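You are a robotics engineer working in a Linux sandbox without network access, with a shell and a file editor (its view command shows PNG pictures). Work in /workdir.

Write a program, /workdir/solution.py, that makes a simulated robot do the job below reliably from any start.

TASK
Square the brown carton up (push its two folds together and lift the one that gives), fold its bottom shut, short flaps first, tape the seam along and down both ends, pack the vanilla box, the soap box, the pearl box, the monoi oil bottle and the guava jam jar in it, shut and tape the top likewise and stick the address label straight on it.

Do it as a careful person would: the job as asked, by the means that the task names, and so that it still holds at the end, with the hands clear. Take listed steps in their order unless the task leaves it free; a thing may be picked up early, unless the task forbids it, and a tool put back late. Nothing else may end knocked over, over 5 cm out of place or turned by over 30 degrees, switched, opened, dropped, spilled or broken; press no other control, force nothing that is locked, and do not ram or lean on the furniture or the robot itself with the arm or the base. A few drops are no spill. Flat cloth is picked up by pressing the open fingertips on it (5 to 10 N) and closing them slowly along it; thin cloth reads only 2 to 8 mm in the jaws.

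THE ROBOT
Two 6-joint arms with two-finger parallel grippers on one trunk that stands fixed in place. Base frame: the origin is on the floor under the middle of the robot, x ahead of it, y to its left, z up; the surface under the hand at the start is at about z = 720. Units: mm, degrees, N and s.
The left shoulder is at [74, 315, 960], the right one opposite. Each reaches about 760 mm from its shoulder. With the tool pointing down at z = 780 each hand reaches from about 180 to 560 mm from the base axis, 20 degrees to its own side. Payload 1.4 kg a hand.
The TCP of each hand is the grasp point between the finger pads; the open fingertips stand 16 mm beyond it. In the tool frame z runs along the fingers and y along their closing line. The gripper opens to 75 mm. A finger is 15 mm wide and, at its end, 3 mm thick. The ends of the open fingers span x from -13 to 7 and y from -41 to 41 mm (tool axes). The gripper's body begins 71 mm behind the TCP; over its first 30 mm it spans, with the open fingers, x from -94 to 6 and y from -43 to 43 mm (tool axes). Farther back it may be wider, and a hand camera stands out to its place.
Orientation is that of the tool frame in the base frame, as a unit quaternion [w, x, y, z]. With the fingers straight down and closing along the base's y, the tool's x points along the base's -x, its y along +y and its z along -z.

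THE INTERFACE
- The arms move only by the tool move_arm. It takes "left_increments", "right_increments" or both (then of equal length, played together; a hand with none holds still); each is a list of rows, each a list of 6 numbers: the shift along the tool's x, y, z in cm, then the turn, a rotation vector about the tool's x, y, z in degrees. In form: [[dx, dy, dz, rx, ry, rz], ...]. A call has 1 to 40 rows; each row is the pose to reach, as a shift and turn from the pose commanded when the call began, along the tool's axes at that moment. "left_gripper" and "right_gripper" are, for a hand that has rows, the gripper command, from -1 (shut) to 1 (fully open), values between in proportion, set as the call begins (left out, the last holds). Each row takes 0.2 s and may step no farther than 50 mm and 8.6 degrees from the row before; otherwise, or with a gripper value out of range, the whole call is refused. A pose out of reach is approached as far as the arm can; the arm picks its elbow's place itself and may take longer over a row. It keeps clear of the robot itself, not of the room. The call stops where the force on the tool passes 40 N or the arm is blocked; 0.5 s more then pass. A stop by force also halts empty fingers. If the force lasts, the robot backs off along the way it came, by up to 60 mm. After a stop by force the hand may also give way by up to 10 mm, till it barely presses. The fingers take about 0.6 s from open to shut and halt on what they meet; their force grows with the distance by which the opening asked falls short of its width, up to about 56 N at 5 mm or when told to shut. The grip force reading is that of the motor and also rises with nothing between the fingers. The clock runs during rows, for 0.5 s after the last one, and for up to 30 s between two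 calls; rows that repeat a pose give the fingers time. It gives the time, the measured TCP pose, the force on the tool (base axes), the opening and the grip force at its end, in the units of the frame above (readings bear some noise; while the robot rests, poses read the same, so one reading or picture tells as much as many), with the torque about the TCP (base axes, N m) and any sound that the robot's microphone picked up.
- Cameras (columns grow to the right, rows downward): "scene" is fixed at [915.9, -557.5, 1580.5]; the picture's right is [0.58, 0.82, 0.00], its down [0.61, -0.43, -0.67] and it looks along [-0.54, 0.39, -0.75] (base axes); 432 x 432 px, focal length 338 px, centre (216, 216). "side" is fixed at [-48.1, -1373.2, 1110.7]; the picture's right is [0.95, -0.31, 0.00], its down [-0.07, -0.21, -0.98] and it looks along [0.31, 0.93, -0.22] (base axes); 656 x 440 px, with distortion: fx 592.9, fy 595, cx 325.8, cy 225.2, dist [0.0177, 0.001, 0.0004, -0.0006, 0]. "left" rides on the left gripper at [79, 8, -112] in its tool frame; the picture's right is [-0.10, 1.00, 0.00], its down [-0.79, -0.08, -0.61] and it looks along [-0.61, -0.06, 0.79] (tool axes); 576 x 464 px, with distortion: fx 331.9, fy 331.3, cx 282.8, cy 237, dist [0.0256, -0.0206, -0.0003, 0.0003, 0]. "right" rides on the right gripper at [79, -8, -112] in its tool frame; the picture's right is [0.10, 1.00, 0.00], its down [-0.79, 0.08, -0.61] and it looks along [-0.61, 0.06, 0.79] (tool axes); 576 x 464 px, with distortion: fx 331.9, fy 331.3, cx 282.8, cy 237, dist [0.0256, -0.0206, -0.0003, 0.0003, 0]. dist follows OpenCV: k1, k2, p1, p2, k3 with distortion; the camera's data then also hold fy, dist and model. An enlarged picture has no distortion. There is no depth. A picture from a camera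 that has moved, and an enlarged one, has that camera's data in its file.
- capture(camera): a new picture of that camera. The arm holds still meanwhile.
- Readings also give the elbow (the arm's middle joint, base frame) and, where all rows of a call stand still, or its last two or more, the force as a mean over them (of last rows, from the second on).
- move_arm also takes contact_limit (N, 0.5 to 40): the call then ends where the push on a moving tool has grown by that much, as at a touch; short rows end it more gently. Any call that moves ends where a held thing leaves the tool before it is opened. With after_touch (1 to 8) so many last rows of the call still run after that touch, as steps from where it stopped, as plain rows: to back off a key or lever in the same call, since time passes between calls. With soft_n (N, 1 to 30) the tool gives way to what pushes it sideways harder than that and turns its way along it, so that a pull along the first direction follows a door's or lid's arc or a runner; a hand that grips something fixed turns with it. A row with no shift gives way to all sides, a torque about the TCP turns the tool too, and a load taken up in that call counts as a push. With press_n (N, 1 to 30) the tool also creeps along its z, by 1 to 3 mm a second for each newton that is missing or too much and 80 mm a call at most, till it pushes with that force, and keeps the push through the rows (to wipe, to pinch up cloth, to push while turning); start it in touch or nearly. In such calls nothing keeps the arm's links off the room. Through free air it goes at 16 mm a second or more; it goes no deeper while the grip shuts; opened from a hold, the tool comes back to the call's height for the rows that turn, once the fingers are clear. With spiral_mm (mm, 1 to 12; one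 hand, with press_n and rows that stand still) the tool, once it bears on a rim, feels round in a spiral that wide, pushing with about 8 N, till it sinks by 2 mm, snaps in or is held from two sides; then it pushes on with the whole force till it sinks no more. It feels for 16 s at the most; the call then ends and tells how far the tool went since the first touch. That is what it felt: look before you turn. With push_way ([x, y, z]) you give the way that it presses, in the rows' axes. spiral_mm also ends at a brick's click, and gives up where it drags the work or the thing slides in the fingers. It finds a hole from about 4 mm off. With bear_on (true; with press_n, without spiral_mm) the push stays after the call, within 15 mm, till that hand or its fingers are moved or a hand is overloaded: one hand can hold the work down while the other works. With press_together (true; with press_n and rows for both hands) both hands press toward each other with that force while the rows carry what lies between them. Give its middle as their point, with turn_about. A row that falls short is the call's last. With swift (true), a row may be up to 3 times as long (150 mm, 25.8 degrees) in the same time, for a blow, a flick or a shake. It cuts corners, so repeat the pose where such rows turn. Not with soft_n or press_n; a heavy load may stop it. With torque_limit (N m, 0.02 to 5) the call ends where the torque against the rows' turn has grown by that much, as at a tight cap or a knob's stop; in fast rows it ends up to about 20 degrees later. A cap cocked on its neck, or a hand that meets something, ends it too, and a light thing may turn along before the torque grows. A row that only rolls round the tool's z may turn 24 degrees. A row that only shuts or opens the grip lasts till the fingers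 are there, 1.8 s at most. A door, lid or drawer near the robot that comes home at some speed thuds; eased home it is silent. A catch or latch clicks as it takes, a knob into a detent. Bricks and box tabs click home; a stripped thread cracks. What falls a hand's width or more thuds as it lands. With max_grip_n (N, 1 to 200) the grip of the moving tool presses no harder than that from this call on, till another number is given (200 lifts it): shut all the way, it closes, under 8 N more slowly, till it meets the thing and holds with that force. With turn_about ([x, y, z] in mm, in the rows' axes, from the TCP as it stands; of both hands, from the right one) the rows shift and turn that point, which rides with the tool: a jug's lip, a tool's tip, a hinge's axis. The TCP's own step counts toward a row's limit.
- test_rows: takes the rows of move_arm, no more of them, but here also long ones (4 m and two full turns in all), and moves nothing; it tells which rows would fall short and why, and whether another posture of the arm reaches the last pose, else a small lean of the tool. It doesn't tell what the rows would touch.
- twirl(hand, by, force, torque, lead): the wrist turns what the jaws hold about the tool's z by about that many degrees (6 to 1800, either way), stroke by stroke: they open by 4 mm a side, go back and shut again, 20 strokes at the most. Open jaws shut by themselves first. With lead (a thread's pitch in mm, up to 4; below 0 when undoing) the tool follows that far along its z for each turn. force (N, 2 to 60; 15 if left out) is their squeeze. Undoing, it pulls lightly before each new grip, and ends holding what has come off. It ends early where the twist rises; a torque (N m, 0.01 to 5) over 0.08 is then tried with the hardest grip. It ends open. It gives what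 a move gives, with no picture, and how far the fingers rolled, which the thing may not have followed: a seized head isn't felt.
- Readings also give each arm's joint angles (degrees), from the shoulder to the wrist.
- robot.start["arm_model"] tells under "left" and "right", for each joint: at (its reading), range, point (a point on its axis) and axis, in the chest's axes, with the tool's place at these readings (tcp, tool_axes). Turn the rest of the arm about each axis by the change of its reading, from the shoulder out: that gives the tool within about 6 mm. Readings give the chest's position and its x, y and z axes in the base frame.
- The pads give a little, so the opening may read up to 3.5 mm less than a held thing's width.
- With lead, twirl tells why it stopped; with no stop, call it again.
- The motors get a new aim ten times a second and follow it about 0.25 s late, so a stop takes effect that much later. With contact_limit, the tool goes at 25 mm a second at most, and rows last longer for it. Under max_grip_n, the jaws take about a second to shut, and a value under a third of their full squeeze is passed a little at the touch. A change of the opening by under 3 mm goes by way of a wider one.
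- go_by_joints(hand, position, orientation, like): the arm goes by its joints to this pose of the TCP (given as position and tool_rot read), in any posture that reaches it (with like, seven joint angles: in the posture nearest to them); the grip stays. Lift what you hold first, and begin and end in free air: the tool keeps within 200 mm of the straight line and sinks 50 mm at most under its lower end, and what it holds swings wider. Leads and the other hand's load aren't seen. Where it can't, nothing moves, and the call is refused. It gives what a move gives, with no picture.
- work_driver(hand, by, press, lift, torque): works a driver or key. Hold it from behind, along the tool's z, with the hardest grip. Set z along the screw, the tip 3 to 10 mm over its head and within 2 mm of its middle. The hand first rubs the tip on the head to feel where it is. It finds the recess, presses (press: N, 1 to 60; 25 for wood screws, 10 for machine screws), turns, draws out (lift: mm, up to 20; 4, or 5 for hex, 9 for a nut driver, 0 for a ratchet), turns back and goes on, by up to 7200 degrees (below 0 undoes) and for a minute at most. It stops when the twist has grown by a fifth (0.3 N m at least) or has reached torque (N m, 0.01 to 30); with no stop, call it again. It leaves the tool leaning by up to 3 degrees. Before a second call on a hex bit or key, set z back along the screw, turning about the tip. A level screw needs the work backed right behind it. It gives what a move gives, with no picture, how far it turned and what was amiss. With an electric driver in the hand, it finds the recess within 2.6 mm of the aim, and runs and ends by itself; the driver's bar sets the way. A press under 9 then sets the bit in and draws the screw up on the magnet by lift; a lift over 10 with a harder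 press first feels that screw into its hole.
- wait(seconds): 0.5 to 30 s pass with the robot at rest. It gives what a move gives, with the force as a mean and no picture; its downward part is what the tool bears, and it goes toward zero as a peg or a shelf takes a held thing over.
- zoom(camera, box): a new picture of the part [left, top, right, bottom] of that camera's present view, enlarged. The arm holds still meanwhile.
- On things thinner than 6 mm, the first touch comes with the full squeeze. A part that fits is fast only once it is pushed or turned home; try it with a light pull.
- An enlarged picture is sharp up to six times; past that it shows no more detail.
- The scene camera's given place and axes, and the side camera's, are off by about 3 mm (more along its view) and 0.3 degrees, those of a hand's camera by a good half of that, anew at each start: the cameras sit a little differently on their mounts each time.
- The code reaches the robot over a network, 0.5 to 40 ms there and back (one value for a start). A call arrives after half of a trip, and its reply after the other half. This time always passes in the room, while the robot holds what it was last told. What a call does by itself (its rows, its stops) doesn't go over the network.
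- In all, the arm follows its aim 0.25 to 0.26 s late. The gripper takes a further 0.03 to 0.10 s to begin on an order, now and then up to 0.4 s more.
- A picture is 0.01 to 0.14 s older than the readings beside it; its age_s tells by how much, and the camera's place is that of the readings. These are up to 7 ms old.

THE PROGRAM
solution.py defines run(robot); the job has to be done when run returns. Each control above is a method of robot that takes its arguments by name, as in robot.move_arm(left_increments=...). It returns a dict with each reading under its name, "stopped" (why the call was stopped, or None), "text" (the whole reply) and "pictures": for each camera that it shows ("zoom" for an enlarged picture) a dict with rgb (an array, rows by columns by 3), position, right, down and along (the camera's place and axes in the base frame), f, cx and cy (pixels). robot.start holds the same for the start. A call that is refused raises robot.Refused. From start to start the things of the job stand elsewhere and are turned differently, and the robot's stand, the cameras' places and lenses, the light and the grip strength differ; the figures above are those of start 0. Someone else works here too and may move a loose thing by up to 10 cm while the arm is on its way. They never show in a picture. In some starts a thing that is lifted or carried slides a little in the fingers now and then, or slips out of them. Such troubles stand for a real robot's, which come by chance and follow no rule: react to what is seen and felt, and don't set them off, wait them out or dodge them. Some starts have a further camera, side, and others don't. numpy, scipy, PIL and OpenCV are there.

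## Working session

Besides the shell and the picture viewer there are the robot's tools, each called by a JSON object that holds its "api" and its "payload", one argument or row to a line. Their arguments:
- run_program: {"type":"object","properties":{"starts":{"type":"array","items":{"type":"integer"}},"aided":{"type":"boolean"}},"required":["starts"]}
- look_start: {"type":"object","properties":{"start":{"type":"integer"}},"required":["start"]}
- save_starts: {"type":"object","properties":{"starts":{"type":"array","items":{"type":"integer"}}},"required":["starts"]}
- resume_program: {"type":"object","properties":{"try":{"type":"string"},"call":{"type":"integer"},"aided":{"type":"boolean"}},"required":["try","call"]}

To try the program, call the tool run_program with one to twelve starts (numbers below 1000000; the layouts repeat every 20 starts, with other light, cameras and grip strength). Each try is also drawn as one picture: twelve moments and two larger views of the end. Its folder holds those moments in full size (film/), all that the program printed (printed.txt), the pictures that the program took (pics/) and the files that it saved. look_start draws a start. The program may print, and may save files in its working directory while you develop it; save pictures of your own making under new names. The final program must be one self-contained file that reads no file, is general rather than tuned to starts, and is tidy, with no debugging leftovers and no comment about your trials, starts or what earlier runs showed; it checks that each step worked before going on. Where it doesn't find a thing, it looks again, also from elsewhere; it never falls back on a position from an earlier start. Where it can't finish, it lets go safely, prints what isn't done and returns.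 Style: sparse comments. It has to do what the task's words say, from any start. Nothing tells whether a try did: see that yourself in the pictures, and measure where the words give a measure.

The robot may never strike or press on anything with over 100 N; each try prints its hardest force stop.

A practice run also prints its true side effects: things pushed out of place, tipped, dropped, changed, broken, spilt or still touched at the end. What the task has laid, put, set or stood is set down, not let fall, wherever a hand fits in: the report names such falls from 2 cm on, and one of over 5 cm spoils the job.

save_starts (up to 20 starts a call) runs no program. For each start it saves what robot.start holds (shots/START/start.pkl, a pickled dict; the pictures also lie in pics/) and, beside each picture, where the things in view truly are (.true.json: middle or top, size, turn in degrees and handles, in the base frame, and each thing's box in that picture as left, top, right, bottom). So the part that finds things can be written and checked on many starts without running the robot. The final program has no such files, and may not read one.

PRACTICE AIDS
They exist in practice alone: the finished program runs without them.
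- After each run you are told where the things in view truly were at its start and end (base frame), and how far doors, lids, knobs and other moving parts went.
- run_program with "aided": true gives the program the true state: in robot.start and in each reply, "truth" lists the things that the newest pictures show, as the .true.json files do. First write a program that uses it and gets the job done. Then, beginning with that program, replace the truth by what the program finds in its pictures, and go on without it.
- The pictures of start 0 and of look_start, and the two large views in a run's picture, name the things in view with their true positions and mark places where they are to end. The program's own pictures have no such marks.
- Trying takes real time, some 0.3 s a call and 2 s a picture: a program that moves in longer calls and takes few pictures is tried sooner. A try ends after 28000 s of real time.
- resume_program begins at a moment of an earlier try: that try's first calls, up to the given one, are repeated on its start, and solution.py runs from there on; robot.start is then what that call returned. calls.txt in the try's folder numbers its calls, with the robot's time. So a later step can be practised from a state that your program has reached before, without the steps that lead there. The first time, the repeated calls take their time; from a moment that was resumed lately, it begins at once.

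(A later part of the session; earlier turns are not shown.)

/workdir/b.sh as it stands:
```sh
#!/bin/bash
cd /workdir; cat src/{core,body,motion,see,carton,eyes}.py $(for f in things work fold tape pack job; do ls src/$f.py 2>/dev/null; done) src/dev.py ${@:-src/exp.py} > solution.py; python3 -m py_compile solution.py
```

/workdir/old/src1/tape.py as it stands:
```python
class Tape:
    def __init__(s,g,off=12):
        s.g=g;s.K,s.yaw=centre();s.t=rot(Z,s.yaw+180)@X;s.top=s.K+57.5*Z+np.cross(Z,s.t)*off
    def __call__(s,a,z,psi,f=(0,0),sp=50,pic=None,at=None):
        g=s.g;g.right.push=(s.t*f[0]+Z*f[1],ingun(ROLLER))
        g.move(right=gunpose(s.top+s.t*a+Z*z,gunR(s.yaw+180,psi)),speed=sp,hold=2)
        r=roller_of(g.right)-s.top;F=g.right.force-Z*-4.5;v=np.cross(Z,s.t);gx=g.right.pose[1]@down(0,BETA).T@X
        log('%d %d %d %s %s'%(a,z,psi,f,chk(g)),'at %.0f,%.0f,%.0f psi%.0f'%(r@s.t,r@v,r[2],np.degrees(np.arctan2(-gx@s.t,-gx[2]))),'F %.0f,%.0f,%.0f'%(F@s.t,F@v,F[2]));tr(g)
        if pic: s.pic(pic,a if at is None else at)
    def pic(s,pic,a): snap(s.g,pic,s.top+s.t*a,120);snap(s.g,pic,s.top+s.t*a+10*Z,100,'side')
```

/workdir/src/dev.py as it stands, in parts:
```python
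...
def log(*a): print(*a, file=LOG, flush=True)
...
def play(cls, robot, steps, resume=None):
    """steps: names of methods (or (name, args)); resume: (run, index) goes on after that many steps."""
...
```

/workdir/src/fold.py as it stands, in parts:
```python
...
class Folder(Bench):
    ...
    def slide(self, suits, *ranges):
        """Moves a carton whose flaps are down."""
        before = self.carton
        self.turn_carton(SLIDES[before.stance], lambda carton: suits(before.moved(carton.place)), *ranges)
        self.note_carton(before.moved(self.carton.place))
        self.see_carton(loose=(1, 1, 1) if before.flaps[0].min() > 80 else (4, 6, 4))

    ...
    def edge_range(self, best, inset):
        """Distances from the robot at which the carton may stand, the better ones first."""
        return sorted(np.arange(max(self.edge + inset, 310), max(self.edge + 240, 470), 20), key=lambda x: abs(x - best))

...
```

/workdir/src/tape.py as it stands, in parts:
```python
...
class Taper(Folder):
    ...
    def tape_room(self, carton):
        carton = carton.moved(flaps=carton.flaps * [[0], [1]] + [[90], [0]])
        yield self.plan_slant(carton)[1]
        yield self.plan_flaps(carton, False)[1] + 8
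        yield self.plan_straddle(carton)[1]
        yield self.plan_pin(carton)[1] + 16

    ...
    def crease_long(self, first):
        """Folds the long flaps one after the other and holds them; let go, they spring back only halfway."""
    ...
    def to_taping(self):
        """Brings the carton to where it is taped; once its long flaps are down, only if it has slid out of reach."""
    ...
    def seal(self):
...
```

```bash
cd /workdir && cat src/tape.py
```

```text
# Shutting the long flaps and taping the seam

ROLLER = vec(141.5, -50.5, 29)
GUN_GRASP = vec(-47, -17, 24)
NOSE_DOWN = np.array([[0, 1, 0], [0, 0, -1], [-1, 0, 0]], float)
WALL = HALF_A + CARD / 2 + 12
# The roller's way: along the seam, above the top, and the gun's lean. Leaning more at the far end, the gun's side
# plate would meet the edge; leaning less at the near end, its blade cuts the tape.
OVER_END = (145, 72, 24)
FAR_WALL = ((152, 24, 20), (147, -42, 13), (WALL, -42, 13), (WALL, -26, 14), (WALL, -11, 17))
FAR_EDGE = ((142, 4, 22), (134, 20, 26), (116, 20, 28))
NEAR_EDGE = ((-122, 20, 37), (-143, 15, 43), (-144, -11, 48), (-WALL, -11, 48))
NEAR_WALL = ((-WALL, -48, 52),)
CUT = ((-WALL, -48, 44), (-138, -48, 36), (-141, -48, 28))
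AWAY = ((-165, -40, 30), (-165, 40, 30))
SEAM_START, HALFWAY, PAST_PIN, SEAM_END = (109, 12, 28), (77, 12, 22), (-62, 12, 32), (-112, 12, 34)
HOLDING = 13
# For the sake of reach, the gun may be skewed and banked a little at the near and the far end
TWISTS = ((0, 0), (5, 0), (0, -7), (5, -7), (9, -7)), ((0, 0), (-5, 0), (-5, 7))


def gun_grasp(place, slant):
    origin, R = standing(place)
    return origin + R @ GUN_GRASP, R @ down(0, slant)


def gun_hold(slant):
    return relative(gun_grasp(0 * X, slant), standing(0 * X))


def roller_pose(carton, hold, twists, a, height, lean):
    (near_skew, near_bank), (far_skew, far_bank) = twists
    skew, bank = np.interp(a, (-120, 120), (near_skew, far_skew)), np.interp(a, (-135, -115, 115, 135), (near_bank, 0, 0, far_bank))
    return carrying(hold, carton.top(a, 0, height), rz(carton.yaw + skew) @ rx(bank) @ ry(-lean) @ NOSE_DOWN, ROLLER)


def straddle_pose(carton, turn, pitch, height):
    """The open fingers, one on each long flap."""
    return tip(carton.top(-40, 0, height), down(carton.yaw + turn, pitch), vec(6, 0, 16))


def watch_pose(carton, turn, aside):
    return shifted(straddle_pose(carton, turn, 52, 95), aside * carton.outward(2))


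def pin_pose(carton, turn, pitch, height):
    return tip(carton.top(50, 48, height), down(carton.yaw + turn, pitch), CORNER)


def tape_share(views, carton, end):
    """How much of the seam (0) or of the wall at one end (-1, 1) is redder along its middle than beside it; None if it is not seen."""
    spots = [(end * (WALL - 12), -depth) for depth in range(12, 48, 4)] if end else [(a, 0) for a in range(-108, 109, 9)]
    points = np.array([[carton.top(a, b, height) for b in (-9, 9, -42, 42)] for a, height in spots])
    normal, redder = (end * rz(carton.yaw) @ X if end else Z), []
    for view in views:
        if unit(view.p - points[0, 0]) @ normal > 0.2:
            colours = view.at(cv2.GaussianBlur(np.float32(view.rgb), (0, 0), 1.5), points)
            # Glare adds white, which leaves this difference as it is
            red = np.log(np.maximum(colours[..., 0] - colours[..., 1], 0) + 8)
            redder.append(np.where(view.at(view.clear, points).all(1), red[:, :2].max(1) - red[:, 2:].mean(1), -np.inf))
    redder = np.max(redder + [np.full(len(spots), -np.inf)], 0)
    seen = np.isfinite(redder)
    return (redder[seen] > 0.08).mean() if seen.mean() > 0.4 else None


class Taper(Folder):
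    def plan_roller(self, carton, hold):
        """The gun's twists at both ends, and the room that they leave."""
        def score(rows, twist):
            path = [roller_pose(carton, hold, (twist, twist), *at) for at in rows]
            return self.room({"right": path}, 22, alone=True, held=balls)

        balls = KINDS["tape gun"].balls(hold)
        ends = (SEAM_END,) + NEAR_EDGE[1:3] + NEAR_WALL + CUT[-1:] + AWAY, (OVER_END,) + FAR_WALL[:2] + FAR_EDGE[:1]
        plans = [self.choose(lambda twist: score(rows, twist), twists, enough=22, cost=lambda twist: 0.6 * abs(twist[0]) + abs(twist[1]))
                 for rows, twists in zip(ends, TWISTS)]
        twists = [plan[0][0] for plan in plans]
        return twists, min(room for _, room in plans) - 0.3 * np.abs(twists).sum()

    def plan_slant(self, carton):
        def score(slant):
            yield self.plan_roller(carton, gun_hold(slant))[1]
            yield self.gun_room(carton, slant) + 10

        return self.choose(score, (34, 28, 22, 40), enough=22)

    def plan_beside(self, carton, pose, width, rows, *ranges):
        """How the left hand is best held on the carton while the gun goes through these rows."""
        def score(*option):
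            yield self.room({"left": [pose(carton, *option, 90)]}, width, alone=True) + 10
            yield 2 * self.room_to_push("left", pose(carton, *option, 0), (-HOLDING * Z, TIP))
            yield self.room({"left": [pose(carton, *option, height) for height in (0, 25) for _ in rows], "right": guns * 2},
                            {"left": width, "right": 22}, held=KINDS["tape gun"].balls(hold))

        hold = gun_hold(34)
        twists = self.plan_roller(carton, hold)[0]
        guns = [roller_pose(carton, hold, twists, *at) for at in rows]
        return self.choose(score, *ranges, enough=22)

    def plan_straddle(self, carton):
        return self.plan_beside(carton, straddle_pose, 60, (HALFWAY,), (0, -10, -20, 15, -30), (50, 55, 45))

    def plan_pin(self, carton):
        return self.plan_beside(carton, pin_pose, 0, (PAST_PIN,) + CUT[-1:] + AWAY, (-90, -70, -50), (38, 46, 28))

    def gun_room(self, carton, slant):
        pose = gun_grasp(self.places["tape gun"], slant)
        path = [pose, hover(pose), shifted(pose, 100 * Z)]
        return self.room({"right": path}, 50, ("carton", "table", "tape gun"), True, [carton.bulk()])

    def tape_room(self, carton):
        carton = carton.moved(flaps=carton.flaps * [[0], [1]] + [[90], [0]])
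        yield self.plan_slant(carton)[1]
        yield self.plan_flaps(carton, False)[1] + 8
        yield self.plan_straddle(carton)[1]
        yield self.plan_pin(carton)[1] + 16

    def fold_long(self, side, option, start, weight=0.0):
        """Folds a long flap. The other hand pushes against that, and the carton goes where it yields; or it presses down."""
        carton, other = self.carton, self.arm[OTHER[side]]
        angles = [start] + [angle for angle in (10, 20, 31, 43, 56, 72, 90) if angle > min(start + 5, 80)]
        for before, angle in zip(angles, angles[1:]):
            normal = carton.on_flap(flap_of(carton, side, False), (before + angle) / 2, 0)[1]
            if not weight and before < 50:
                self.carton = slid(carton, b=other.miss @ rz(carton.yaw)[:, 1])
            self.arm[side].push = -6.5 * normal, TIP
            other.push = (3 if weight else 6.5) * normal * vec(1, 1, 0) - weight * Z, TIP
            moved = self.move(**{side: flap_pose(self.carton, side, False, option, angle), other.side: other.aim}, speed=80, hold=1)
            miss = self.arm[side].miss - other.miss * (not weight)
            # On a flap that has caught on a short one, the finger lags or slides toward the crease
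            free = -33 < miss @ normal < 22 if angle < 60 else np.linalg.norm(miss) < (30 if angle < 90 else 20)
            if not (moved and free):
                return False
        return True

    def crease_long(self, first):
        """Folds the long flaps one after the other and holds them; let go, they spring back only halfway."""
        def angle(side):
            return self.carton.flaps[0, flap_of(self.carton, side, False)]

        second = OTHER[first]
        options = self.come_to_flaps(False, {first: LONG_REACH, second: 35 if angle(second) < 20 else 10})
        folded = self.fold_long(first, options[first], angle(first))
        if folded:
            self.relax(second)
            self.arm[first].push = -12 * Z, TIP
            self.move(**{first: self.arm[first].aim, second: [flap_pose(self.carton, second, False, options[second], angle(second), *at)
                                                              for at in ((35, 14), (LONG_REACH, 14), (LONG_REACH, 0))]}, speed=80)
            folded = self.fold_long(second, options[second], angle(second), 14)
        if folded:
            self.wait(20)
        self.relax()
        if not folded:
            self.move(**{side: shifted(arm.aim, 35 * Z) for side, arm in self.arm.items()}, speed=80)
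        way = ((75, 66, 4), (55, 70, 8), (35, 74, 20), (20, 74, 60)) if folded else ((20, 105, 30), (10, 95, 60))
        self.move(**{side: [flap_pose(self.carton, side, False, options[side], *at) for at in way] for side in SIGN}, speed=80)
        self.carton.flaps[0, ::2] = 53 if folded else 15
        self.note_carton(self.carton)
        if not folded:
            self.see_carton("left", "right", loose=(1.5, 25, 4))

    def see_gun(self):
        """Looks how the gun lies in the hand, and tells whether that is about as it should."""
        gun = self.right
        gun.held = NOTHING
        view = self.shoot("left")
        hold, quality = find_gun(view, gun.pose, gun.hold)
        seen = quality > 0.11
        if seen:
            gun.hold = hold
        gun.held = KINDS["tape gun"].balls(gun.hold)
        return seen

    def take_gun(self):
        slant = self.plan_slant(self.carton)[0][0]
        taken = self.pick("right", "tape gun", lambda place: gun_grasp(place, slant), 50, 22, 200)
        if not (taken or self.gun_fell):
            self.gun_rest = self.places["tape gun"]
        return taken

    def find_fallen_gun(self):
        self.gun_fell = True
        self.home("left")
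        self.find_dropped("right", "tape gun")

    def return_gun(self):
        for _ in range(8):
            try:
                if self.right.load or self.take_gun():
                    return self.put("right", "tape gun", self.gun_rest, 50)
            except Slipped:
                self.find_fallen_gun()
        raise Trouble("the tape gun is not put back")

    def fetch_gun(self):
        """Brings the gun to the far end of the seam, before the camera of the left hand; gives its twists."""
        def plan():
            def score(option):
                return self.room({"left": [watch_pose(self.carton, *option)] * 2, "right": guns}, widths)

            twists, room = self.plan_roller(self.carton, self.right.hold)
            guns = [roller_pose(self.carton, self.right.hold, twists, *at) for at in (OVER_END, FAR_WALL[0])]
            watch = self.choose(score, ((-15, 15), (-15, 50), (-25, 50), (-25, 90), (-35, 90), (-42, 130)), enough=22)[0][0]
            return {"left": watch_pose(self.carton, *watch), "right": guns[0]}, room

        widths = {"left": 75, "right": None}
        for _ in range(8):
            try:
                if not self.take_gun():
                    continue
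                room = self.approach(plan, widths, loose=(1.5, 14, 4))
                if self.see_gun() and self.plan_roller(self.carton, self.right.hold)[1] > min(room, 6) - 8:
                    return self.plan_roller(self.carton, self.right.hold)[0]
                self.put("right", "tape gun", self.gun_rest, 50)
            except Slipped:
                self.find_fallen_gun()
        raise Trouble("the tape gun does not stay in the hand")

    def shut_long(self, straddle):
        """Presses both long flaps down with the left hand and tells whether they are shut."""
        sprung = self.carton.flaps[0, ::2].min() < 70
        if not self.go("left", straddle_pose(self.carton, *straddle, 55), speed=80):
            return False
        self.settle("left")
        for height, width, weight in ((38, 75, 0), (25, 75, 5), (12, 64, 9), (0, 50, HOLDING)):
            self.left.push = -weight * Z * (sprung or height == 0), TIP
            pose = straddle_pose(self.carton, *straddle, height)
            self.go("left", pose, width, speed=35, hold=1)
        self.carton.flaps[0] = 90
        miss = self.left.pose[0] - pose[0]
        return abs(miss[2] + 2) < 9 and np.linalg.norm(miss) < 24

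    def tape(self):
        """Runs the tape up the far wall, along the seam and down the near wall, while the left hand keeps the carton still.

        Tells whether the tape was heard to run, and in one piece.
        """
        def roller():
            p, R = gun.pose
            return (p + R @ point - self.carton.top(0, 0, -rise)) @ rz(self.carton.yaw)

        def roll(rows, onward=0, weight=0, against=0):
            gun.push = rz(self.carton.yaw) @ vec(onward, 0, -weight), point
            if self.left.push:
                self.left.push = rz(self.carton.yaw) @ vec(against, 0, -HOLDING), TIP
            path = [shifted(roller_pose(self.carton, gun.hold, twists, *row), -rise * Z) for row in rows]
            return self.move(self.left.aim if self.left.push else None, path, speed=50, turn=20, hold=1)

        gun, twists, rise = self.right, self.fetch_gun(), 0
        point, straddle = gun.hold[0] + gun.hold[1] @ ROLLER, self.plan_straddle(self.carton)[0]
        if not (self.carton.shutting and roll(FAR_WALL[:1])):
            return False
        self.settle("right")
        if not self.shut_long(straddle):
            return False
        roll(FAR_WALL[1:3])
        roll(FAR_WALL[2:3], -5, against=3)
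        sag = np.clip(FAR_WALL[2][1] - roller()[2], -5, 12)
        roll([(a, height + sag, lean) for a, height, lean in FAR_WALL[3:]], -5, against=3)
        self.carton = slid(self.carton, np.clip(roller()[0] + 1.5 - WALL, -1, 15))
        self.heard = ""
        for inward in (0, 12, 24):
            roll(FAR_EDGE, -0.5)
            a = FAR_EDGE[-1][0] + np.clip(SEAM_START[0] - roller()[0], -20, 5) - inward
            roll([(a, 18, SEAM_START[2]), (a, *SEAM_START[1:])], -0.5)
            roll([(a, *SEAM_START[1:])], -1, 8)
            if roller()[2] > 1:
                break
        roll([HALFWAY], -1.5, 9, 1)
        self.relax("left")
        self.go("left", [straddle_pose(self.carton, *straddle, 20), shifted(straddle_pose(self.carton, *straddle, 50), rz(self.carton.yaw) @ vec(-30, 130, 0))])
        self.home("left")
        roll([PAST_PIN], -1, 8)
        pin = self.plan_pin(self.carton)[0]
        self.travel("left", pin_pose(self.carton, *pin, 45), 0)
        self.go("left", pin_pose(self.carton, *pin, 0), speed=50)
        self.left.push, a = (-HOLDING * Z, TIP), SEAM_END[0] + 14
        for part in (1, 0.8, 0):
            roll([(a, *SEAM_END[1:])], 0, 7)
            a += part * np.clip(SEAM_END[0] - roller()[0], -20, 5)
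        # Resting on the top, the roller shows how much higher it truly is than reckoned
        rise = np.clip(SEAM_END[1] - 1 - roller()[2], -3, 12)
        # On its flaps, the carton swings a little to the right as the roller meets the wall
        self.carton = slid(self.carton, b=-4 * (self.carton.stance == "legs"))
        for outward in (0, 10, 20):
            roll([(a - outward, height, lean) for a, height, lean in NEAR_EDGE[:-1]])
            if roller()[2] < -4:
                break
        roll(NEAR_EDGE[-1:])
        roll(NEAR_EDGE[-1:], 5, 0.5, -4)
        whole = "rip" in self.heard and "snap" not in self.heard
        rise -= 6 * (self.carton.stance == "upright")
        roll(NEAR_WALL, 5.5, 1, -4)
        roll(NEAR_WALL, 6.5, 1, -4)
        roll(CUT, 5.5, 1, -4)
        roll(AWAY)
        return whole

    def to_taping(self):
        """Brings the carton to where it is taped; once its long flaps are down, only if it has slid out of reach."""
        carton = self.carton
        ranges = self.edge_range(430, 90), (-140, -110, -170, -80, -200, -50, -230), (5, 0, 10, -5, 15, -10, 20)
        if carton.flaps[0, ::2].max() < 30:
            self.bring(self.tape_room, *ranges, lift=15 * (carton.stance == "legs"), enough=20)
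        elif carton.shutting:
            hold = gun_hold(self.plan_slant(carton)[0][0])
            if self.plan_roller(carton, hold)[1] < -9 or self.plan_pin(carton)[1] < -25:
                self.slide(lambda carton: (room - 8 for room in self.tape_room(carton)), *ranges)

    def taped(self):
        """The least share that shows tape, of the seam and of both ends."""
        self.home()
        if not self.carton.shutting:
            return 0
        shut, sprung = (self.carton.moved(flaps=np.array([[angle, 90, angle, 90], self.carton.flaps[1]])) for angle in (90, 53))
        self.note_carton(shut)
        self.see_carton(loose=(1.5, 1, 4), others=[sprung])
        carton = self.carton
        if carton.flaps[0, ::2].mean() < 75:
            return 0
        views = [self.look("right", carton.top(-70, 0, -20), 330, 0, 22), self.zoom(carton.top(0, 0, -20), 190)]
        shares = [tape_share(views, carton, end) for end in (-1, 0, 1)]
        return min(1 if share is None else share + slack for share, slack in zip(shares, (0.12, 0, 0.12)))

    def seal(self):
        strips, firsts = 0, itertools.cycle(SIGN)
        for _ in range(10):
            self.to_taping()
            if not self.carton.shutting:
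                self.crease_long(next(firsts))
                continue
            fell = False
            try:
                strips += self.tape()
            except Slipped:
                fell = True
            self.relax()
            self.go("left", shifted(self.left.pose, 60 * Z))
            if fell:
                self.find_fallen_gun()
            self.return_gun()
            if self.taped() > (0.7 if strips > 1 else 0.98) and strips:
                return
        raise Trouble("the seam is not taped from end to end")
```

```bash
cd /workdir && cat src/dev.py src/job.py && grep -n "SLIDES" -A6 src/fold.py | head -80 && grep -n "def slide" -A48 src/fold.py
```

```text
import time, pickle, sys, zlib, traceback
np.set_printoptions(precision=1, suppress=True, linewidth=220)
LOG = open('log.txt', 'w')
def log(*a): print(*a, file=LOG, flush=True)
STD = ('position','tool_rot','wrist_force','moment','gripper_width','finger_force','joint angles','elbow','chest','clock','allow a turn','mean force','stops so far')
TRUTH = {}
NOW = {'clock': 0, 'n': 0, 'truth': [], 'shot': 0, 'ang': {}}
VIEWS = []
def I(v): return ','.join('%d' % round(x) for x in np.ravel(v))
class Counted:
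    def __init__(self, robot): self.r = robot; self.see(robot.start)
    def see(self, r):
        NOW['clock'] = r.get('clock', NOW['clock'])
        if 'truth' in r: NOW['truth'] = r['truth']
        for t in r.get('truth', []): TRUTH[t['name']] = dict(t, n=NOW['n'])
    def __getattr__(self, k):
        a = getattr(self.r, k)
        if k in ('start', 'Refused'): return a
        def f(*x, **kw):
            NOW['n'] += 1
            r = a(*x, **kw); self.see(r)
            e = [l for l in r['text'].split('\n') if l and not any(k in l.split(':')[0] for k in STD)]
            if e and k not in ('zoom', 'capture'): log('  !', NOW['clock'], [x[:160] for x in e])
            return r
        return f
import types
sys.modules['sol'] = _M = types.ModuleType('sol')
for _c in [c for c in list(globals().values()) if isinstance(c, type) and c.__module__ == Arm.__module__]: _c.__module__ = 'sol'; setattr(_M, _c.__name__, _c)
def keep(name, obj):
    open(name + '.pkz', 'wb').write(zlib.compress(pickle.dumps(obj), 1))
def plain(v): return dict(v.__dict__, maps={})
def changes():
    out = []
    for t in sorted(NOW['truth'], key=lambda t: t['name']):
        w = t['name'].split()
        if w[0] == 'brown' and len(w) > 2: n, v, tol = ''.join(x[0] for x in w[2:]), vec(t.get('now', 0)), 1.5
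        elif 'centre' in t: n, v, tol = w[0][:4], vec(*t['centre'], t.get('yaw', 0), t.get('tilt', 0)), 2.5
        else: continue
        if n not in ('lw', 'bw') and (n not in NOW['ang'] or abs(NOW['ang'][n] - v).max() > tol): NOW['ang'][n] = v; out.append(n + '=' + I(v))
    return ' '.join(out)
def hook(cls, name, after):
    old = getattr(cls, name)
    def new(self, *a, **k):
        r = old(self, *a, **k); after(self, r, a, k); return r
    setattr(cls, name, new)
def caller():
    return '/'.join('/'.join(f.name for f in traceback.extract_stack()[:-1] if f.name not in ('new', 'go', 'caller', '<lambda>', 'run', 'play', '<listcomp>', '<module>', 'moved_', 'chose_', 'saw_', 'shot_') and f.name[0] != '_' and 'run' not in f.name and f.name != 'main').split('/')[-2:])
def moved_(g, r, a, k):
    k = dict(k, **dict(zip(SIGN, a)))
    lead = lambda m: np.linalg.norm(m.told[0] - forward(m.side, m.q)[0])
    log('m%d t%d' % (NOW['n'], NOW['clock']), caller(), *['%s e%s F%s' % (s[0], I(m.miss), I(m.force)) + ' w%d' % m.width * (len(m.held) > 0) + ' L%d' % lead(m) * int(lead(m) > 80) for s, m in g.arm.items() if k.get(s) is not None], roller_true(g), changes() if not roller_true(g) else re.sub(r'blue=\S* ?', '', changes()))
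def shot_(g, r, a, k):
    NOW['shot'] += 1; r.id = NOW['shot']; r.arms = {s: (m.pose, m.hold, m.width, m.aim) for s, m in g.arm.items()}
    keep('v%03d' % r.id, (plain(r), dict(TRUTH), g.carton and g.carton.__dict__, dict(g.places), NOW['n'], caller()))
def chose_(g, r, a, k):
    if not any(f.name in ('lookout', 'plan_roller', 'make_room', 'choose', 'plan_turn', 'short_room', 'slot_room', 'tape_room') for f in traceback.extract_stack()): log('  choose', caller(), [I(x) if not isinstance(x, (str, tuple)) else x for x in r[0]], '%.0f' % r[1])
SHARES = []
def saw_(g, r, a, k):
    c = g.carton; s = '/'.join('%d' % (100 * x) for x in SHARES); SHARES.clear(); log('  SAW v%d' % NOW['shot'], s, c.stance, c.place, 'w%.0f' % c.walls, I(c.flaps[0]), I(c.flaps[1]), 'off %.0f' % r, changes())
hook(Mover, 'grip', lambda g, r, a, k: a[1] == 0 and log('  grip %s %.1f' % (a[0], r)))
hook(Mover, 'move', moved_); hook(Looker, 'zoom', shot_); hook(Looker, 'shoot', shot_); hook(Mover, 'choose', chose_); hook(Bench, 'see_carton', saw_)
def _spy(name, fmt):
    old = globals()[name]
    def new(*a, **k):
        r = old(*a, **k); log('  ' + name, fmt(r, a)); return r
    globals()[name] = new
_fit = fit_carton
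def fit_carton(*a, **k):
    r = _fit(*a, **k); SHARES.append(r[1]); return r
_spy('find', lambda r, a: '%s %s %.2f v%s' % (a[1], r[0], r[1], [getattr(v, 'id', 0) for v in a[0]]))
STEPS = [s for _, ss in STAGES for s in ss]
def play(cls, robot, steps, resume=None):
    """steps: names of methods (or (name, args)); resume: (run, index) goes on after that many steps."""
    first = 0
    if resume:
        state, NOW_, T = pickle.loads(zlib.decompress(open('/workdir/runs/%s/ck%02d.pkz' % resume, 'rb').read()))
        NOW.update(NOW_); TRUTH.update(T); first = resume[1]
        g = cls.__new__(cls); g.__dict__.update(state); g.robot = Counted(robot); g.take(robot.start)
        for o, d in ((g, dict(heard='', gun_rest=g.places['tape gun'], gun_fell=False, homes={s: home_pose(s, 0) for s in SIGN})), (g.left, dict(gripped=0, unsure=False)), (g.right, dict(gripped=0, unsure=False))):
            for a, b in d.items(): o.__dict__.setdefault(a, b)
    else: g = cls(Counted(robot))
    try:
        for k, step in list(enumerate(steps))[first:]:
            name, *args = step if isinstance(step, tuple) else (step,)
            t = time.process_time(); log('== %d %s' % (k, name))
            name(g) if callable(name) else getattr(g, name)(*args)
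            keep('ck%02d' % (k + 1), ({a: b for a, b in g.__dict__.items() if a != 'robot'}, NOW, TRUTH))
            log('== ck%02d call %d t%d cpu %.0f %s' % (k + 1, NOW['n'], NOW['clock'], time.process_time() - t, time.strftime('%H:%M:%S')))
    except Exception:
        log(traceback.format_exc()[-900:]); print(traceback.format_exc()[-200:])
        try: g.give_up()
        except Exception: log(traceback.format_exc()[-900:])
    return g
def gun_true(t, R0):
    from scipy.optimize import least_squares
    c, h = vec(*t['centre']), vec(*t['handles'][0])
    def f(r):
        R = from_rotvec(r) @ R0
        return np.r_[R @ vec(-94, -15, 0) - (h - c), np.degrees(np.arccos(R[2, 2])) - t['tilt'], wrap(heading(R[:, 0]) - t['yaw']) * np.hypot(*R[:2, 0])]
    R = from_rotvec(least_squares(f, np.zeros(3)).x) @ R0
    return c - R @ vec(0, 0, 29), R
def roller_true(g):
    """true roller in the true carton's frame, its bank, and the roller as reckoned in the reckoned carton's frame"""
    if not (g.right.laden and 'blue tape gun' in TRUTH and 'brown carton' in TRUTH): return ''
    c, pose, hold, t = g.carton, g.right.pose, g.right.hold, TRUTH['brown carton']
    p, R = pose[0] + pose[1] @ hold[0], pose[1] @ hold[1]
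    if R[2, 0] > -0.5: return ''
    pt, Rt = gun_true(TRUTH['blue tape gun'], R)
    yaw = c.yaw + wrap(t['yaw'] - c.yaw, 180); b = rz(yaw) @ Y; s = np.sign((vec(*t['centre']) - c.centre) @ b)
    ct = c.moved(np.r_[(vec(*t['centre']) - s * (rz(yaw) @ vec(-85 * np.cos(np.radians(c.walls)), 87, 0)))[:2], yaw])
    return 'T[%s b%d] R[%s]' % (I((pt + Rt @ ROLLER - ct.top(0, 0, 0)) @ rz(yaw)), round(np.degrees(np.arcsin(Rt[2, 2]))), I((p + R @ ROLLER - c.top(0, 0, 0)) @ rz(c.yaw)))
hook(Taper, 'see_gun', lambda g, r, a, k: log('  GUN v%d %s' % (NOW['shot'], r), roller_true(g)))


STAGES = (
    ("squaring the carton", ("survey", "square")),
    ("folding its bottom shut", ("stand_up", "fold_short")),
    ("taping the bottom", ("seal",)),
    ("packing", ("turn_over", "pack_all")),
    ("shutting the top", ("to_short", "fold_short")),
    ("taping the top", ("seal",)),
    ("labelling", ("to_label", "label")),
)


def run(robot):
    packer = Packer(robot)
    for k, (_, steps) in enumerate(STAGES):
        try:
            for step in steps:
                getattr(packer, step)()
        except (Trouble, robot.Refused) as trouble:
            print("Stopped: %s. Not done: %s." % (trouble, ", ".join(what for what, _ in STAGES[k:])))
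            try:
                packer.give_up()
            except (Trouble, robot.Refused) as trouble:
                print("The hands are not clear: %s." % trouble)
            return
    print("The parcel is packed, taped and labelled.")
62:SLIDES = {"upright": Turn("upright", 0, 88, (62, 62, 62), 0, 7.5, [(PUSHING, PUSHING)]),
63-          "legs": Turn("legs", 0, 88, (150, 168, 143), 0, 6, [(PUSHING, PUSHING)])}
64-
65-
66-def flap_of(carton, side, short):
67-    return max((1, 3) if short else (0, 2), key=lambda k: SIGN[side] * carton.outward(k)[1])
68-
--
267:        self.turn_carton(SLIDES[before.stance], lambda carton: suits(before.moved(carton.place)), *ranges)
268-        self.note_carton(before.moved(self.carton.place))
269-        self.see_carton(loose=(1, 1, 1) if before.flaps[0].min() > 80 else (4, 6, 4))
270-
271-    def stand_up(self):
272-        """Stands the carton on its top flaps, bottom up."""
273-        for _ in range(3):
100:    def slide_flat(self, a, b):
101-        """Slides the flat carton along the table under the fingertips of both hands."""
102-        def poses(carton, up):
103-            return {side: tip(carton.floor(-10, across, 11 + up), down(carton.yaw - 15 * SIGN[side], 25), CORNER)
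104-                    for side, across in (("left", 50), ("right", -210))}
105-
106-        self.approach(lambda: (poses(self.carton, 80), None))
107-        self.move(**poses(self.carton, 0), speed=60)
108-        for arm in self.arm.values():
109-            arm.push = -8 * Z, TIP
110-        self.move(**poses(self.carton, 0), hold=1)
111-        self.note_carton(slid(self.carton, a, b))
112-        for arm in self.arm.values():
113-            arm.push = rz(self.carton.yaw) @ unit(vec(a, b, 0)) * 4 - 8 * Z, TIP
114-        self.move(**poses(self.carton, 0), speed=40, hold=1)
115-        self.relax()
116-        self.move(**poses(self.carton, 80))
117-        self.see_carton()
118-
119-    def make_room(self):
120-        """Slides the flat carton to where the hands can get at both of its folds."""
121-        def score(a, b):
122-            carton = slid(self.carton, a, b)
123-            yield self.free(carton) + 8
124-            yield self.plan_squaring(carton)[1]
125-
126-        for _ in range(2):
127-            if self.carton.walls < 5 and self.plan_squaring(self.carton)[1] < 6:
128-                by, _ = self.choose(score, (0, -30, -60, 25), (0, -25, 25, -50, 50), cost=lambda a, b: 0.04 * np.hypot(a, b))
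129-                if any(by):
130-                    self.slide_flat(*by)
131-
132-    def raise_walls(self, squeeze):
133-        """Pushes the folds together, lifts the right one and holds the walls well past square till the creases have set."""
134-        def plan():
135-            self.make_room()
136-            along, left_pitch, right_pitch, _ = option = self.plan_squaring(self.carton)[0]
137-            return {"left": stop_pose(self.carton, along, left_pitch, 8, 90),
138-                    "right": fork_pose(self.carton, along, right_pitch, self.carton.walls, 8, 90)}, option
139-
140-        def stop(*at):
141-            return stop_pose(carton, along, left_pitch, *at)
142-
143-        def fork(*at, **lean):
144-            return fork_pose(carton, along, right_pitch, *at, **lean)
145-
146-        def lift(angle, inward, onward, *stop_at):
147-            force = rz(carton.yaw) @ rx(-angle) @ vec(0, inward, onward)
148-            self.right.push = force, TIP
--
264:    def slide(self, suits, *ranges):
265-        """Moves a carton whose flaps are down."""
266-        before = self.carton
267-        self.turn_carton(SLIDES[before.stance], lambda carton: suits(before.moved(carton.place)), *ranges)
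268-        self.note_carton(before.moved(self.carton.place))
269-        self.see_carton(loose=(1, 1, 1) if before.flaps[0].min() > 80 else (4, 6, 4))
270-
271-    def stand_up(self):
272-        """Stands the carton on its top flaps, bottom up."""
273-        for _ in range(3):
274-            before = self.carton
275-            self.turn_carton(FLIP, self.short_room, self.edge_range(390, 100), (0, 30, -30, 60, -60), (0, 10, -10))
276-            self.see_carton(loose=(8, 8, 4), others=[before])
277-            if self.carton.stance == "legs":
278-                return
279-        raise Trouble("the carton does not stand on its end")
280-
281-    def edge_range(self, best, inset):
282-        """Distances from the robot at which the carton may stand, the better ones first."""
283-        return sorted(np.arange(max(self.edge + inset, 310), max(self.edge + 240, 470), 20), key=lambda x: abs(x - best))
284-
285-    def flap_room(self, carton, side, short, option):
286-        k, panels = flap_of(carton, side, short), carton.blocks()
287-        path = [flap_pose(carton, side, short, option, angle) for angle in ((50, 90, 120, 145) if short else (50, 90))]
288-        path += [flap_pose(carton, side, short, option, 0, reach, 25) for reach in (-8, 70)]
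289-        return self.room({side: path}, alone=True, also=[panels[4 + (k + 1) % 4], panels[4 + (k + 3) % 4]] if short else ())
290-
291-    def plan_flaps(self, carton, short):
292-        """For each hand how it is best held to fold its flap, and the room that leaves."""
293-        ranges = ((0, 10, 20), (0, 20), (0, -20, 20)) if short else ((0, 12, -12), (0, 10), (0, -30))
294-        plans = {side: self.choose(lambda *option: self.flap_room(carton, side, short, option), *ranges,
295-                                   cost=lambda lean, turn, along: 0.1 * (abs(lean) + turn + abs(along))) for side in SIGN}
296-        return {side: plan[0] for side, plan in plans.items()}, min(plan[1] for plan in plans.values())
297-
298-    def short_room(self, carton):
299-        yield 40 - 2 * abs(wrap(carton.yaw - 90, 180))
300-        yield self.plan_flaps(carton.moved(flaps=carton.flaps * [[0], [1]]), True)[1]
301-
302-    def come_to_flaps(self, short, reaches):
303-        """Brings the hands to their flaps, so far from the creases; gives the way each is held."""
304-        def poses(options, gap, up=0):
305-            angles = {side: self.carton.flaps[0, flap_of(self.carton, side, short)] for side in SIGN}
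306-            return {side: shifted(flap_pose(self.carton, side, short, options[side], angles[side], reach, gap), up * Z)
307-                    for side, reach in reaches.items()}
308-
309-        def plan():
310-            options = self.plan_flaps(self.carton, short)[0]
311-            return poses(options, 45, 25), options
312-
```

```bash
cd /workdir && grep -n "== ck" runs/080_start119/log.txt; sed -n 175,263p src/fold.py; cat > src/exp2.py <<'EOF'
def a1(g):
    g.to_taping(); g.crease_long("left")
def a2(g):
    x, y, yaw = g.carton.place
    g.slide(lambda c: iter([30]), (x + 0, x + 15), (y + 25,), (yaw - 8,))
def a3(g):
    ranges = g.edge_range(430, 90), (-140, -110, -170, -80, -200, -50, -230), (5, 0, 10, -5, 15, -10, 20)
    g.slide(lambda carton: (room - 8 for room in g.tape_room(carton)), *ranges)
def a4(g):
    g.seal()
def run(robot):
    log(time.strftime('%H:%M:%S'))
    g=play(Packer,robot,[0,0,0,0,0,a1,a2,a3,a4,a2,a3,a4],resume=('080_start119',5))
EOF
./b.sh src/exp2.py
```

```text
36:== ck01 call 48 t67 cpu 7 12:04:36
75:== ck02 call 89 t154 cpu 2 12:06:57
96:== ck03 call 109 t181 cpu 1 12:07:55
118:== ck04 call 133 t229 cpu 2 12:09:58
135:== ck05 call 148 t254 cpu 2 12:10:54
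        for angle, force in ((12, squeeze - 2), (25, 11), (45, 8), (65, 7), (88, 5)):
            if angle > min(start, 87):
                lift(angle, force, 2, 0, 1)
                if closing() > 55:
                    return give_up()
        if shift:
            lift(92, 2, 2, 0, 15)
            carton = slid(carton, b=-shift)
            inward = 0
            for _ in range(4):
                lift(92, 2, 2, -inward, 15)
                inward -= closing()
                if closing() > -8:
                    break
            p, R = self.left.pose
            carton = slid(carton, b=(p + R @ CORNER - carton.centre) @ across - 126)
        self.right.push = -6 * Z, TIP
        self.relax("left")
        self.move([stop(30, 40), stop(90, 190)], fork(94))
        self.note_carton(carton.moved(walls=92.0))
        self.home("left")
        for angle, force in ((100, 6), (118, 4), (135, 3)):
            lift(angle, force, 2)
        self.wait(30)
        self.relax()
        self.go("right", [fork(angle, 0, 12, lean=30) for angle in (125, 110, 100, 90)] + [fork(90, 15, 40, lean=30)], speed=80)
        self.home("right")

    def square(self):
        for squeeze in (18, 21, 21, 24, 24):
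            before = self.carton
            self.raise_walls(squeeze)
            self.see_carton(loose=(20, 4, 4), others=[before.moved(walls=angle) for angle in (2.0, 26.0)])
            if abs(self.carton.walls - 92) < 9:
                return
        raise Trouble("the carton does not stay square")

    def plan_turn(self, turn, place):
        """The grip of each hand for taking the carton there, and the room that leaves."""
        def best(side, grips):
            return self.choose(lambda grip: self.room({side: turn.path(side, self.carton.place, place, grip)}, grip[0], alone=True), grips, enough=25)

        plans = max(([best(side, grips) for side, grips in zip(SIGN, pair)] for pair in turn.pairs), key=lambda plans: min(room for _, room in plans))
        return {side: plan[0][0] for side, plan in zip(SIGN, plans)}, min(room for _, room in plans)

    def turn_carton(self, turn, suits, *ranges):
        """Turns the carton with both hands and sets it down where it suits what comes next."""
        def score(*place):
            yield self.free(turn.result(vec(*place)))
            yield self.plan_turn(turn, vec(*place))[1] - 5
            yield from suits(turn.result(vec(*place)))

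        def plan():
            place = vec(*self.choose(score, *ranges)[0])
            grips = self.plan_turn(turn, place)[0]
            widths.update({side: grip[0] for side, grip in grips.items()})
            return {side: turn.path(side, self.carton.place, place, grip)[0] for side, grip in grips.items()}, (place, grips)

        def follow(k, squeeze=0, **options):
            """The hands sag under the load, which each step makes up for; the squeeze magnifies a difference between them."""
            across = rz(np.interp(k, (3, 9), (start[2], place[2]))) @ Y
            for side, arm in self.arm.items():
                arm.push = (-SIGN[side] * squeeze * across + 0.7 * Z * (2 < k < 11), TIP) if squeeze else None
            # Coming back down at the end of a lift takes friction off the lead, which would else count as a blocked arm
            ups = (10, 0) if turn is OVER and k in (3, 4) else (0,)
            moved = self.move(**{side: [shifted(path[k], trim[side] * (squeeze > 0) + up * Z) for up in ups] for side, path in paths.items()}, **options)
            misses = {side: arm.miss + trim[side] for side, arm in self.arm.items()}
            for side in SIGN if k > 2 else ():
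                miss = 0.43 * misses[side] + 0.17 * misses[OTHER[side]]
                trim[side] = np.clip(trim[side] - miss + across * (miss @ across), -20, 20)
            return moved

        widths, trim = {}, {side: 0 * X for side in SIGN}
        place, grips = self.approach(plan, widths)
        start = self.carton.place
        paths = {side: turn.path(side, start, place, grip) for side, grip in grips.items()}
        lead = max(self.arm[side].lead(pose, (turn.force * Y, TIP)) for side, path in paths.items() for pose in path[2:12])
        force = turn.force * min(1, 72 / lead)
        follow(1)
        self.settle("left", "right")
        if (follow(2, speed=30) and follow(2, force, hold=2) and follow(3, force, speed=50)
                and all(follow(k, force, speed=70, turn=30) for k in range(4, 11)) and follow(11, force, speed=30, hold=1)):
            follow(12, speed=60)
            follow(13)
        else:
            self.relax()
            self.move(**{side: shifted(arm.pose, vec(0, 70 * SIGN[side], 30)) for side, arm in self.arm.items()}, speed=60)
        self.note_carton(turn.result(place))
```

{"api": "resume_program", "payload": {
  "try": "080_start119",
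  "call": 148,
  "aided": true
}}

```text
start 119: the program ran to its end; ended at 589 s after 231 calls; force stops 0; side effects: none; picture: runs/081_start119/film.png
truly, at the start (base frame, mm): brown carton middle [520.0, 117.0, 722.0], turned -80.0 degrees; vanilla box middle [628.0, -448.0, 733.0], turned -26.0 degrees; brown carton inside top [471.0, 109.0, 808.0], turned -80.0 degrees; soap box middle [512.0, 307.0, 734.0], turned 75.0 degrees; pearl box middle [534.0, 437.0, 737.0], turned -109.0 degrees; monoi oil bottle middle [407.0, 263.0, 759.0], turned 103.0 degrees; guava jam jar middle [443.0, 396.0, 753.0], turned 89.0 degrees; address label middle [689.0, 418.0, 795.0], turned -89.0 degrees; brown carton left bottom flap middle [420.0, 135.0, 729.0], turned to 0.0 degrees (shut 90.0, open 0.0); brown carton back bottom flap middle [452.0, -67.0, 732.0], turned to 0.0 degrees (shut 90.0, open 0.0); brown carton front bottom flap middle [422.0, 100.0, 722.0], turned to 0.0 degrees (shut 90.0, open 0.0); brown carton right bottom flap middle [462.0, -101.0, 725.0], turned to -0.0 degrees (shut 90.0, open 0.0); brown carton left wall middle [513.0, 152.0, 729.0], turned to 2.0 degrees (shut 90.0, open 0.0); brown carton back wall middle [549.0, -50.0, 732.0], turned to 178.0 degrees (shut 90.0, open 0.0); brown carton left top flap middle [607.0, 169.0, 729.0], turned to 0.0 degrees (shut 90.0, open 0.0); brown carton right wall middle [556.0, -85.0, 725.0], turned to 2.0 degrees (shut 90.0, open 0.0)
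truly, at the end (base frame, mm): brown carton middle [433.0, -56.0, 861.0], turned -177.0 degrees; vanilla box middle [628.0, -448.0, 733.0], turned -26.0 degrees; brown carton inside top [438.0, -142.0, 911.0], turned -177.0 degrees; soap box middle [512.0, 307.0, 734.0], turned 75.0 degrees; pearl box middle [534.0, 437.0, 737.0], turned -109.0 degrees; monoi oil bottle middle [407.0, 263.0, 759.0], turned 103.0 degrees; guava jam jar middle [443.0, 396.0, 753.0], turned 89.0 degrees; address label middle [689.0, 418.0, 795.0], turned -89.0 degrees; brown carton right bottom flap middle [357.0, -149.0, 913.0], turned to 90.0 degrees (shut 90.0, open 0.0); brown carton right wall middle [313.0, -150.0, 861.0], turned to 87.7 degrees (shut 90.0, open 0.0); brown carton back bottom flap middle [434.0, -186.0, 917.0], turned to 90.2 degrees (shut 90.0, open 0.0); brown carton front bottom flap middle [436.0, -99.0, 917.0], turned to 90.3 degrees (shut 90.0, open 0.0); brown carton back wall middle [437.0, -229.0, 861.0], turned to 92.3 degrees (shut 90.0, open 0.0); brown carton left bottom flap middle [514.0, -136.0, 913.0], turned to 90.9 degrees (shut 90.0, open 0.0); brown carton right top flap middle [313.0, -150.0, 767.0], turned to 0.0 degrees (shut 90.0, open 0.0); brown carton back top flap middle [437.0, -229.0, 763.0], turned to 0.7 degrees (shut 90.0, open 0.0)
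truly, parts that move: brown carton left bottom flap turns from 90 (shut) to 0 (open) degrees: 0 at the start, 0 to 149.9 on the way, 90.9 at the end; brown carton back bottom flap turns from 90 (shut) to 0 (open) degrees: 0 at the start, -0.3 to 90.3 on the way, 90.2 at the end; brown carton front bottom flap turns from 90 (shut) to 0 (open) degrees: 0 at the start, -2.6 to 90.3 on the way, 90.3 at the end; brown carton right bottom flap turns from 90 (shut) to 0 (open) degrees: -0 at the start, -0 to 145.7 on the way, 90 at the end; brown carton left wall turns from 90 (shut) to 0 (open) degrees: 2 at the start, 2 to 93.5 on the way, 87.7 at the end; brown carton back wall turns from 90 (shut) to 0 (open) degrees: 178 at the start, 45 to 178 on the way, 92.3 at the end; brown carton left top flap turns from 90 (shut) to 0 (open) degrees: 0 at the start, 0 to 0 on the way, -0 at the end; brown carton right wall turns from 90 (shut) to 0 (open) degrees: 2 at the start, 2 to 135 on the way, 87.7 at the end
```

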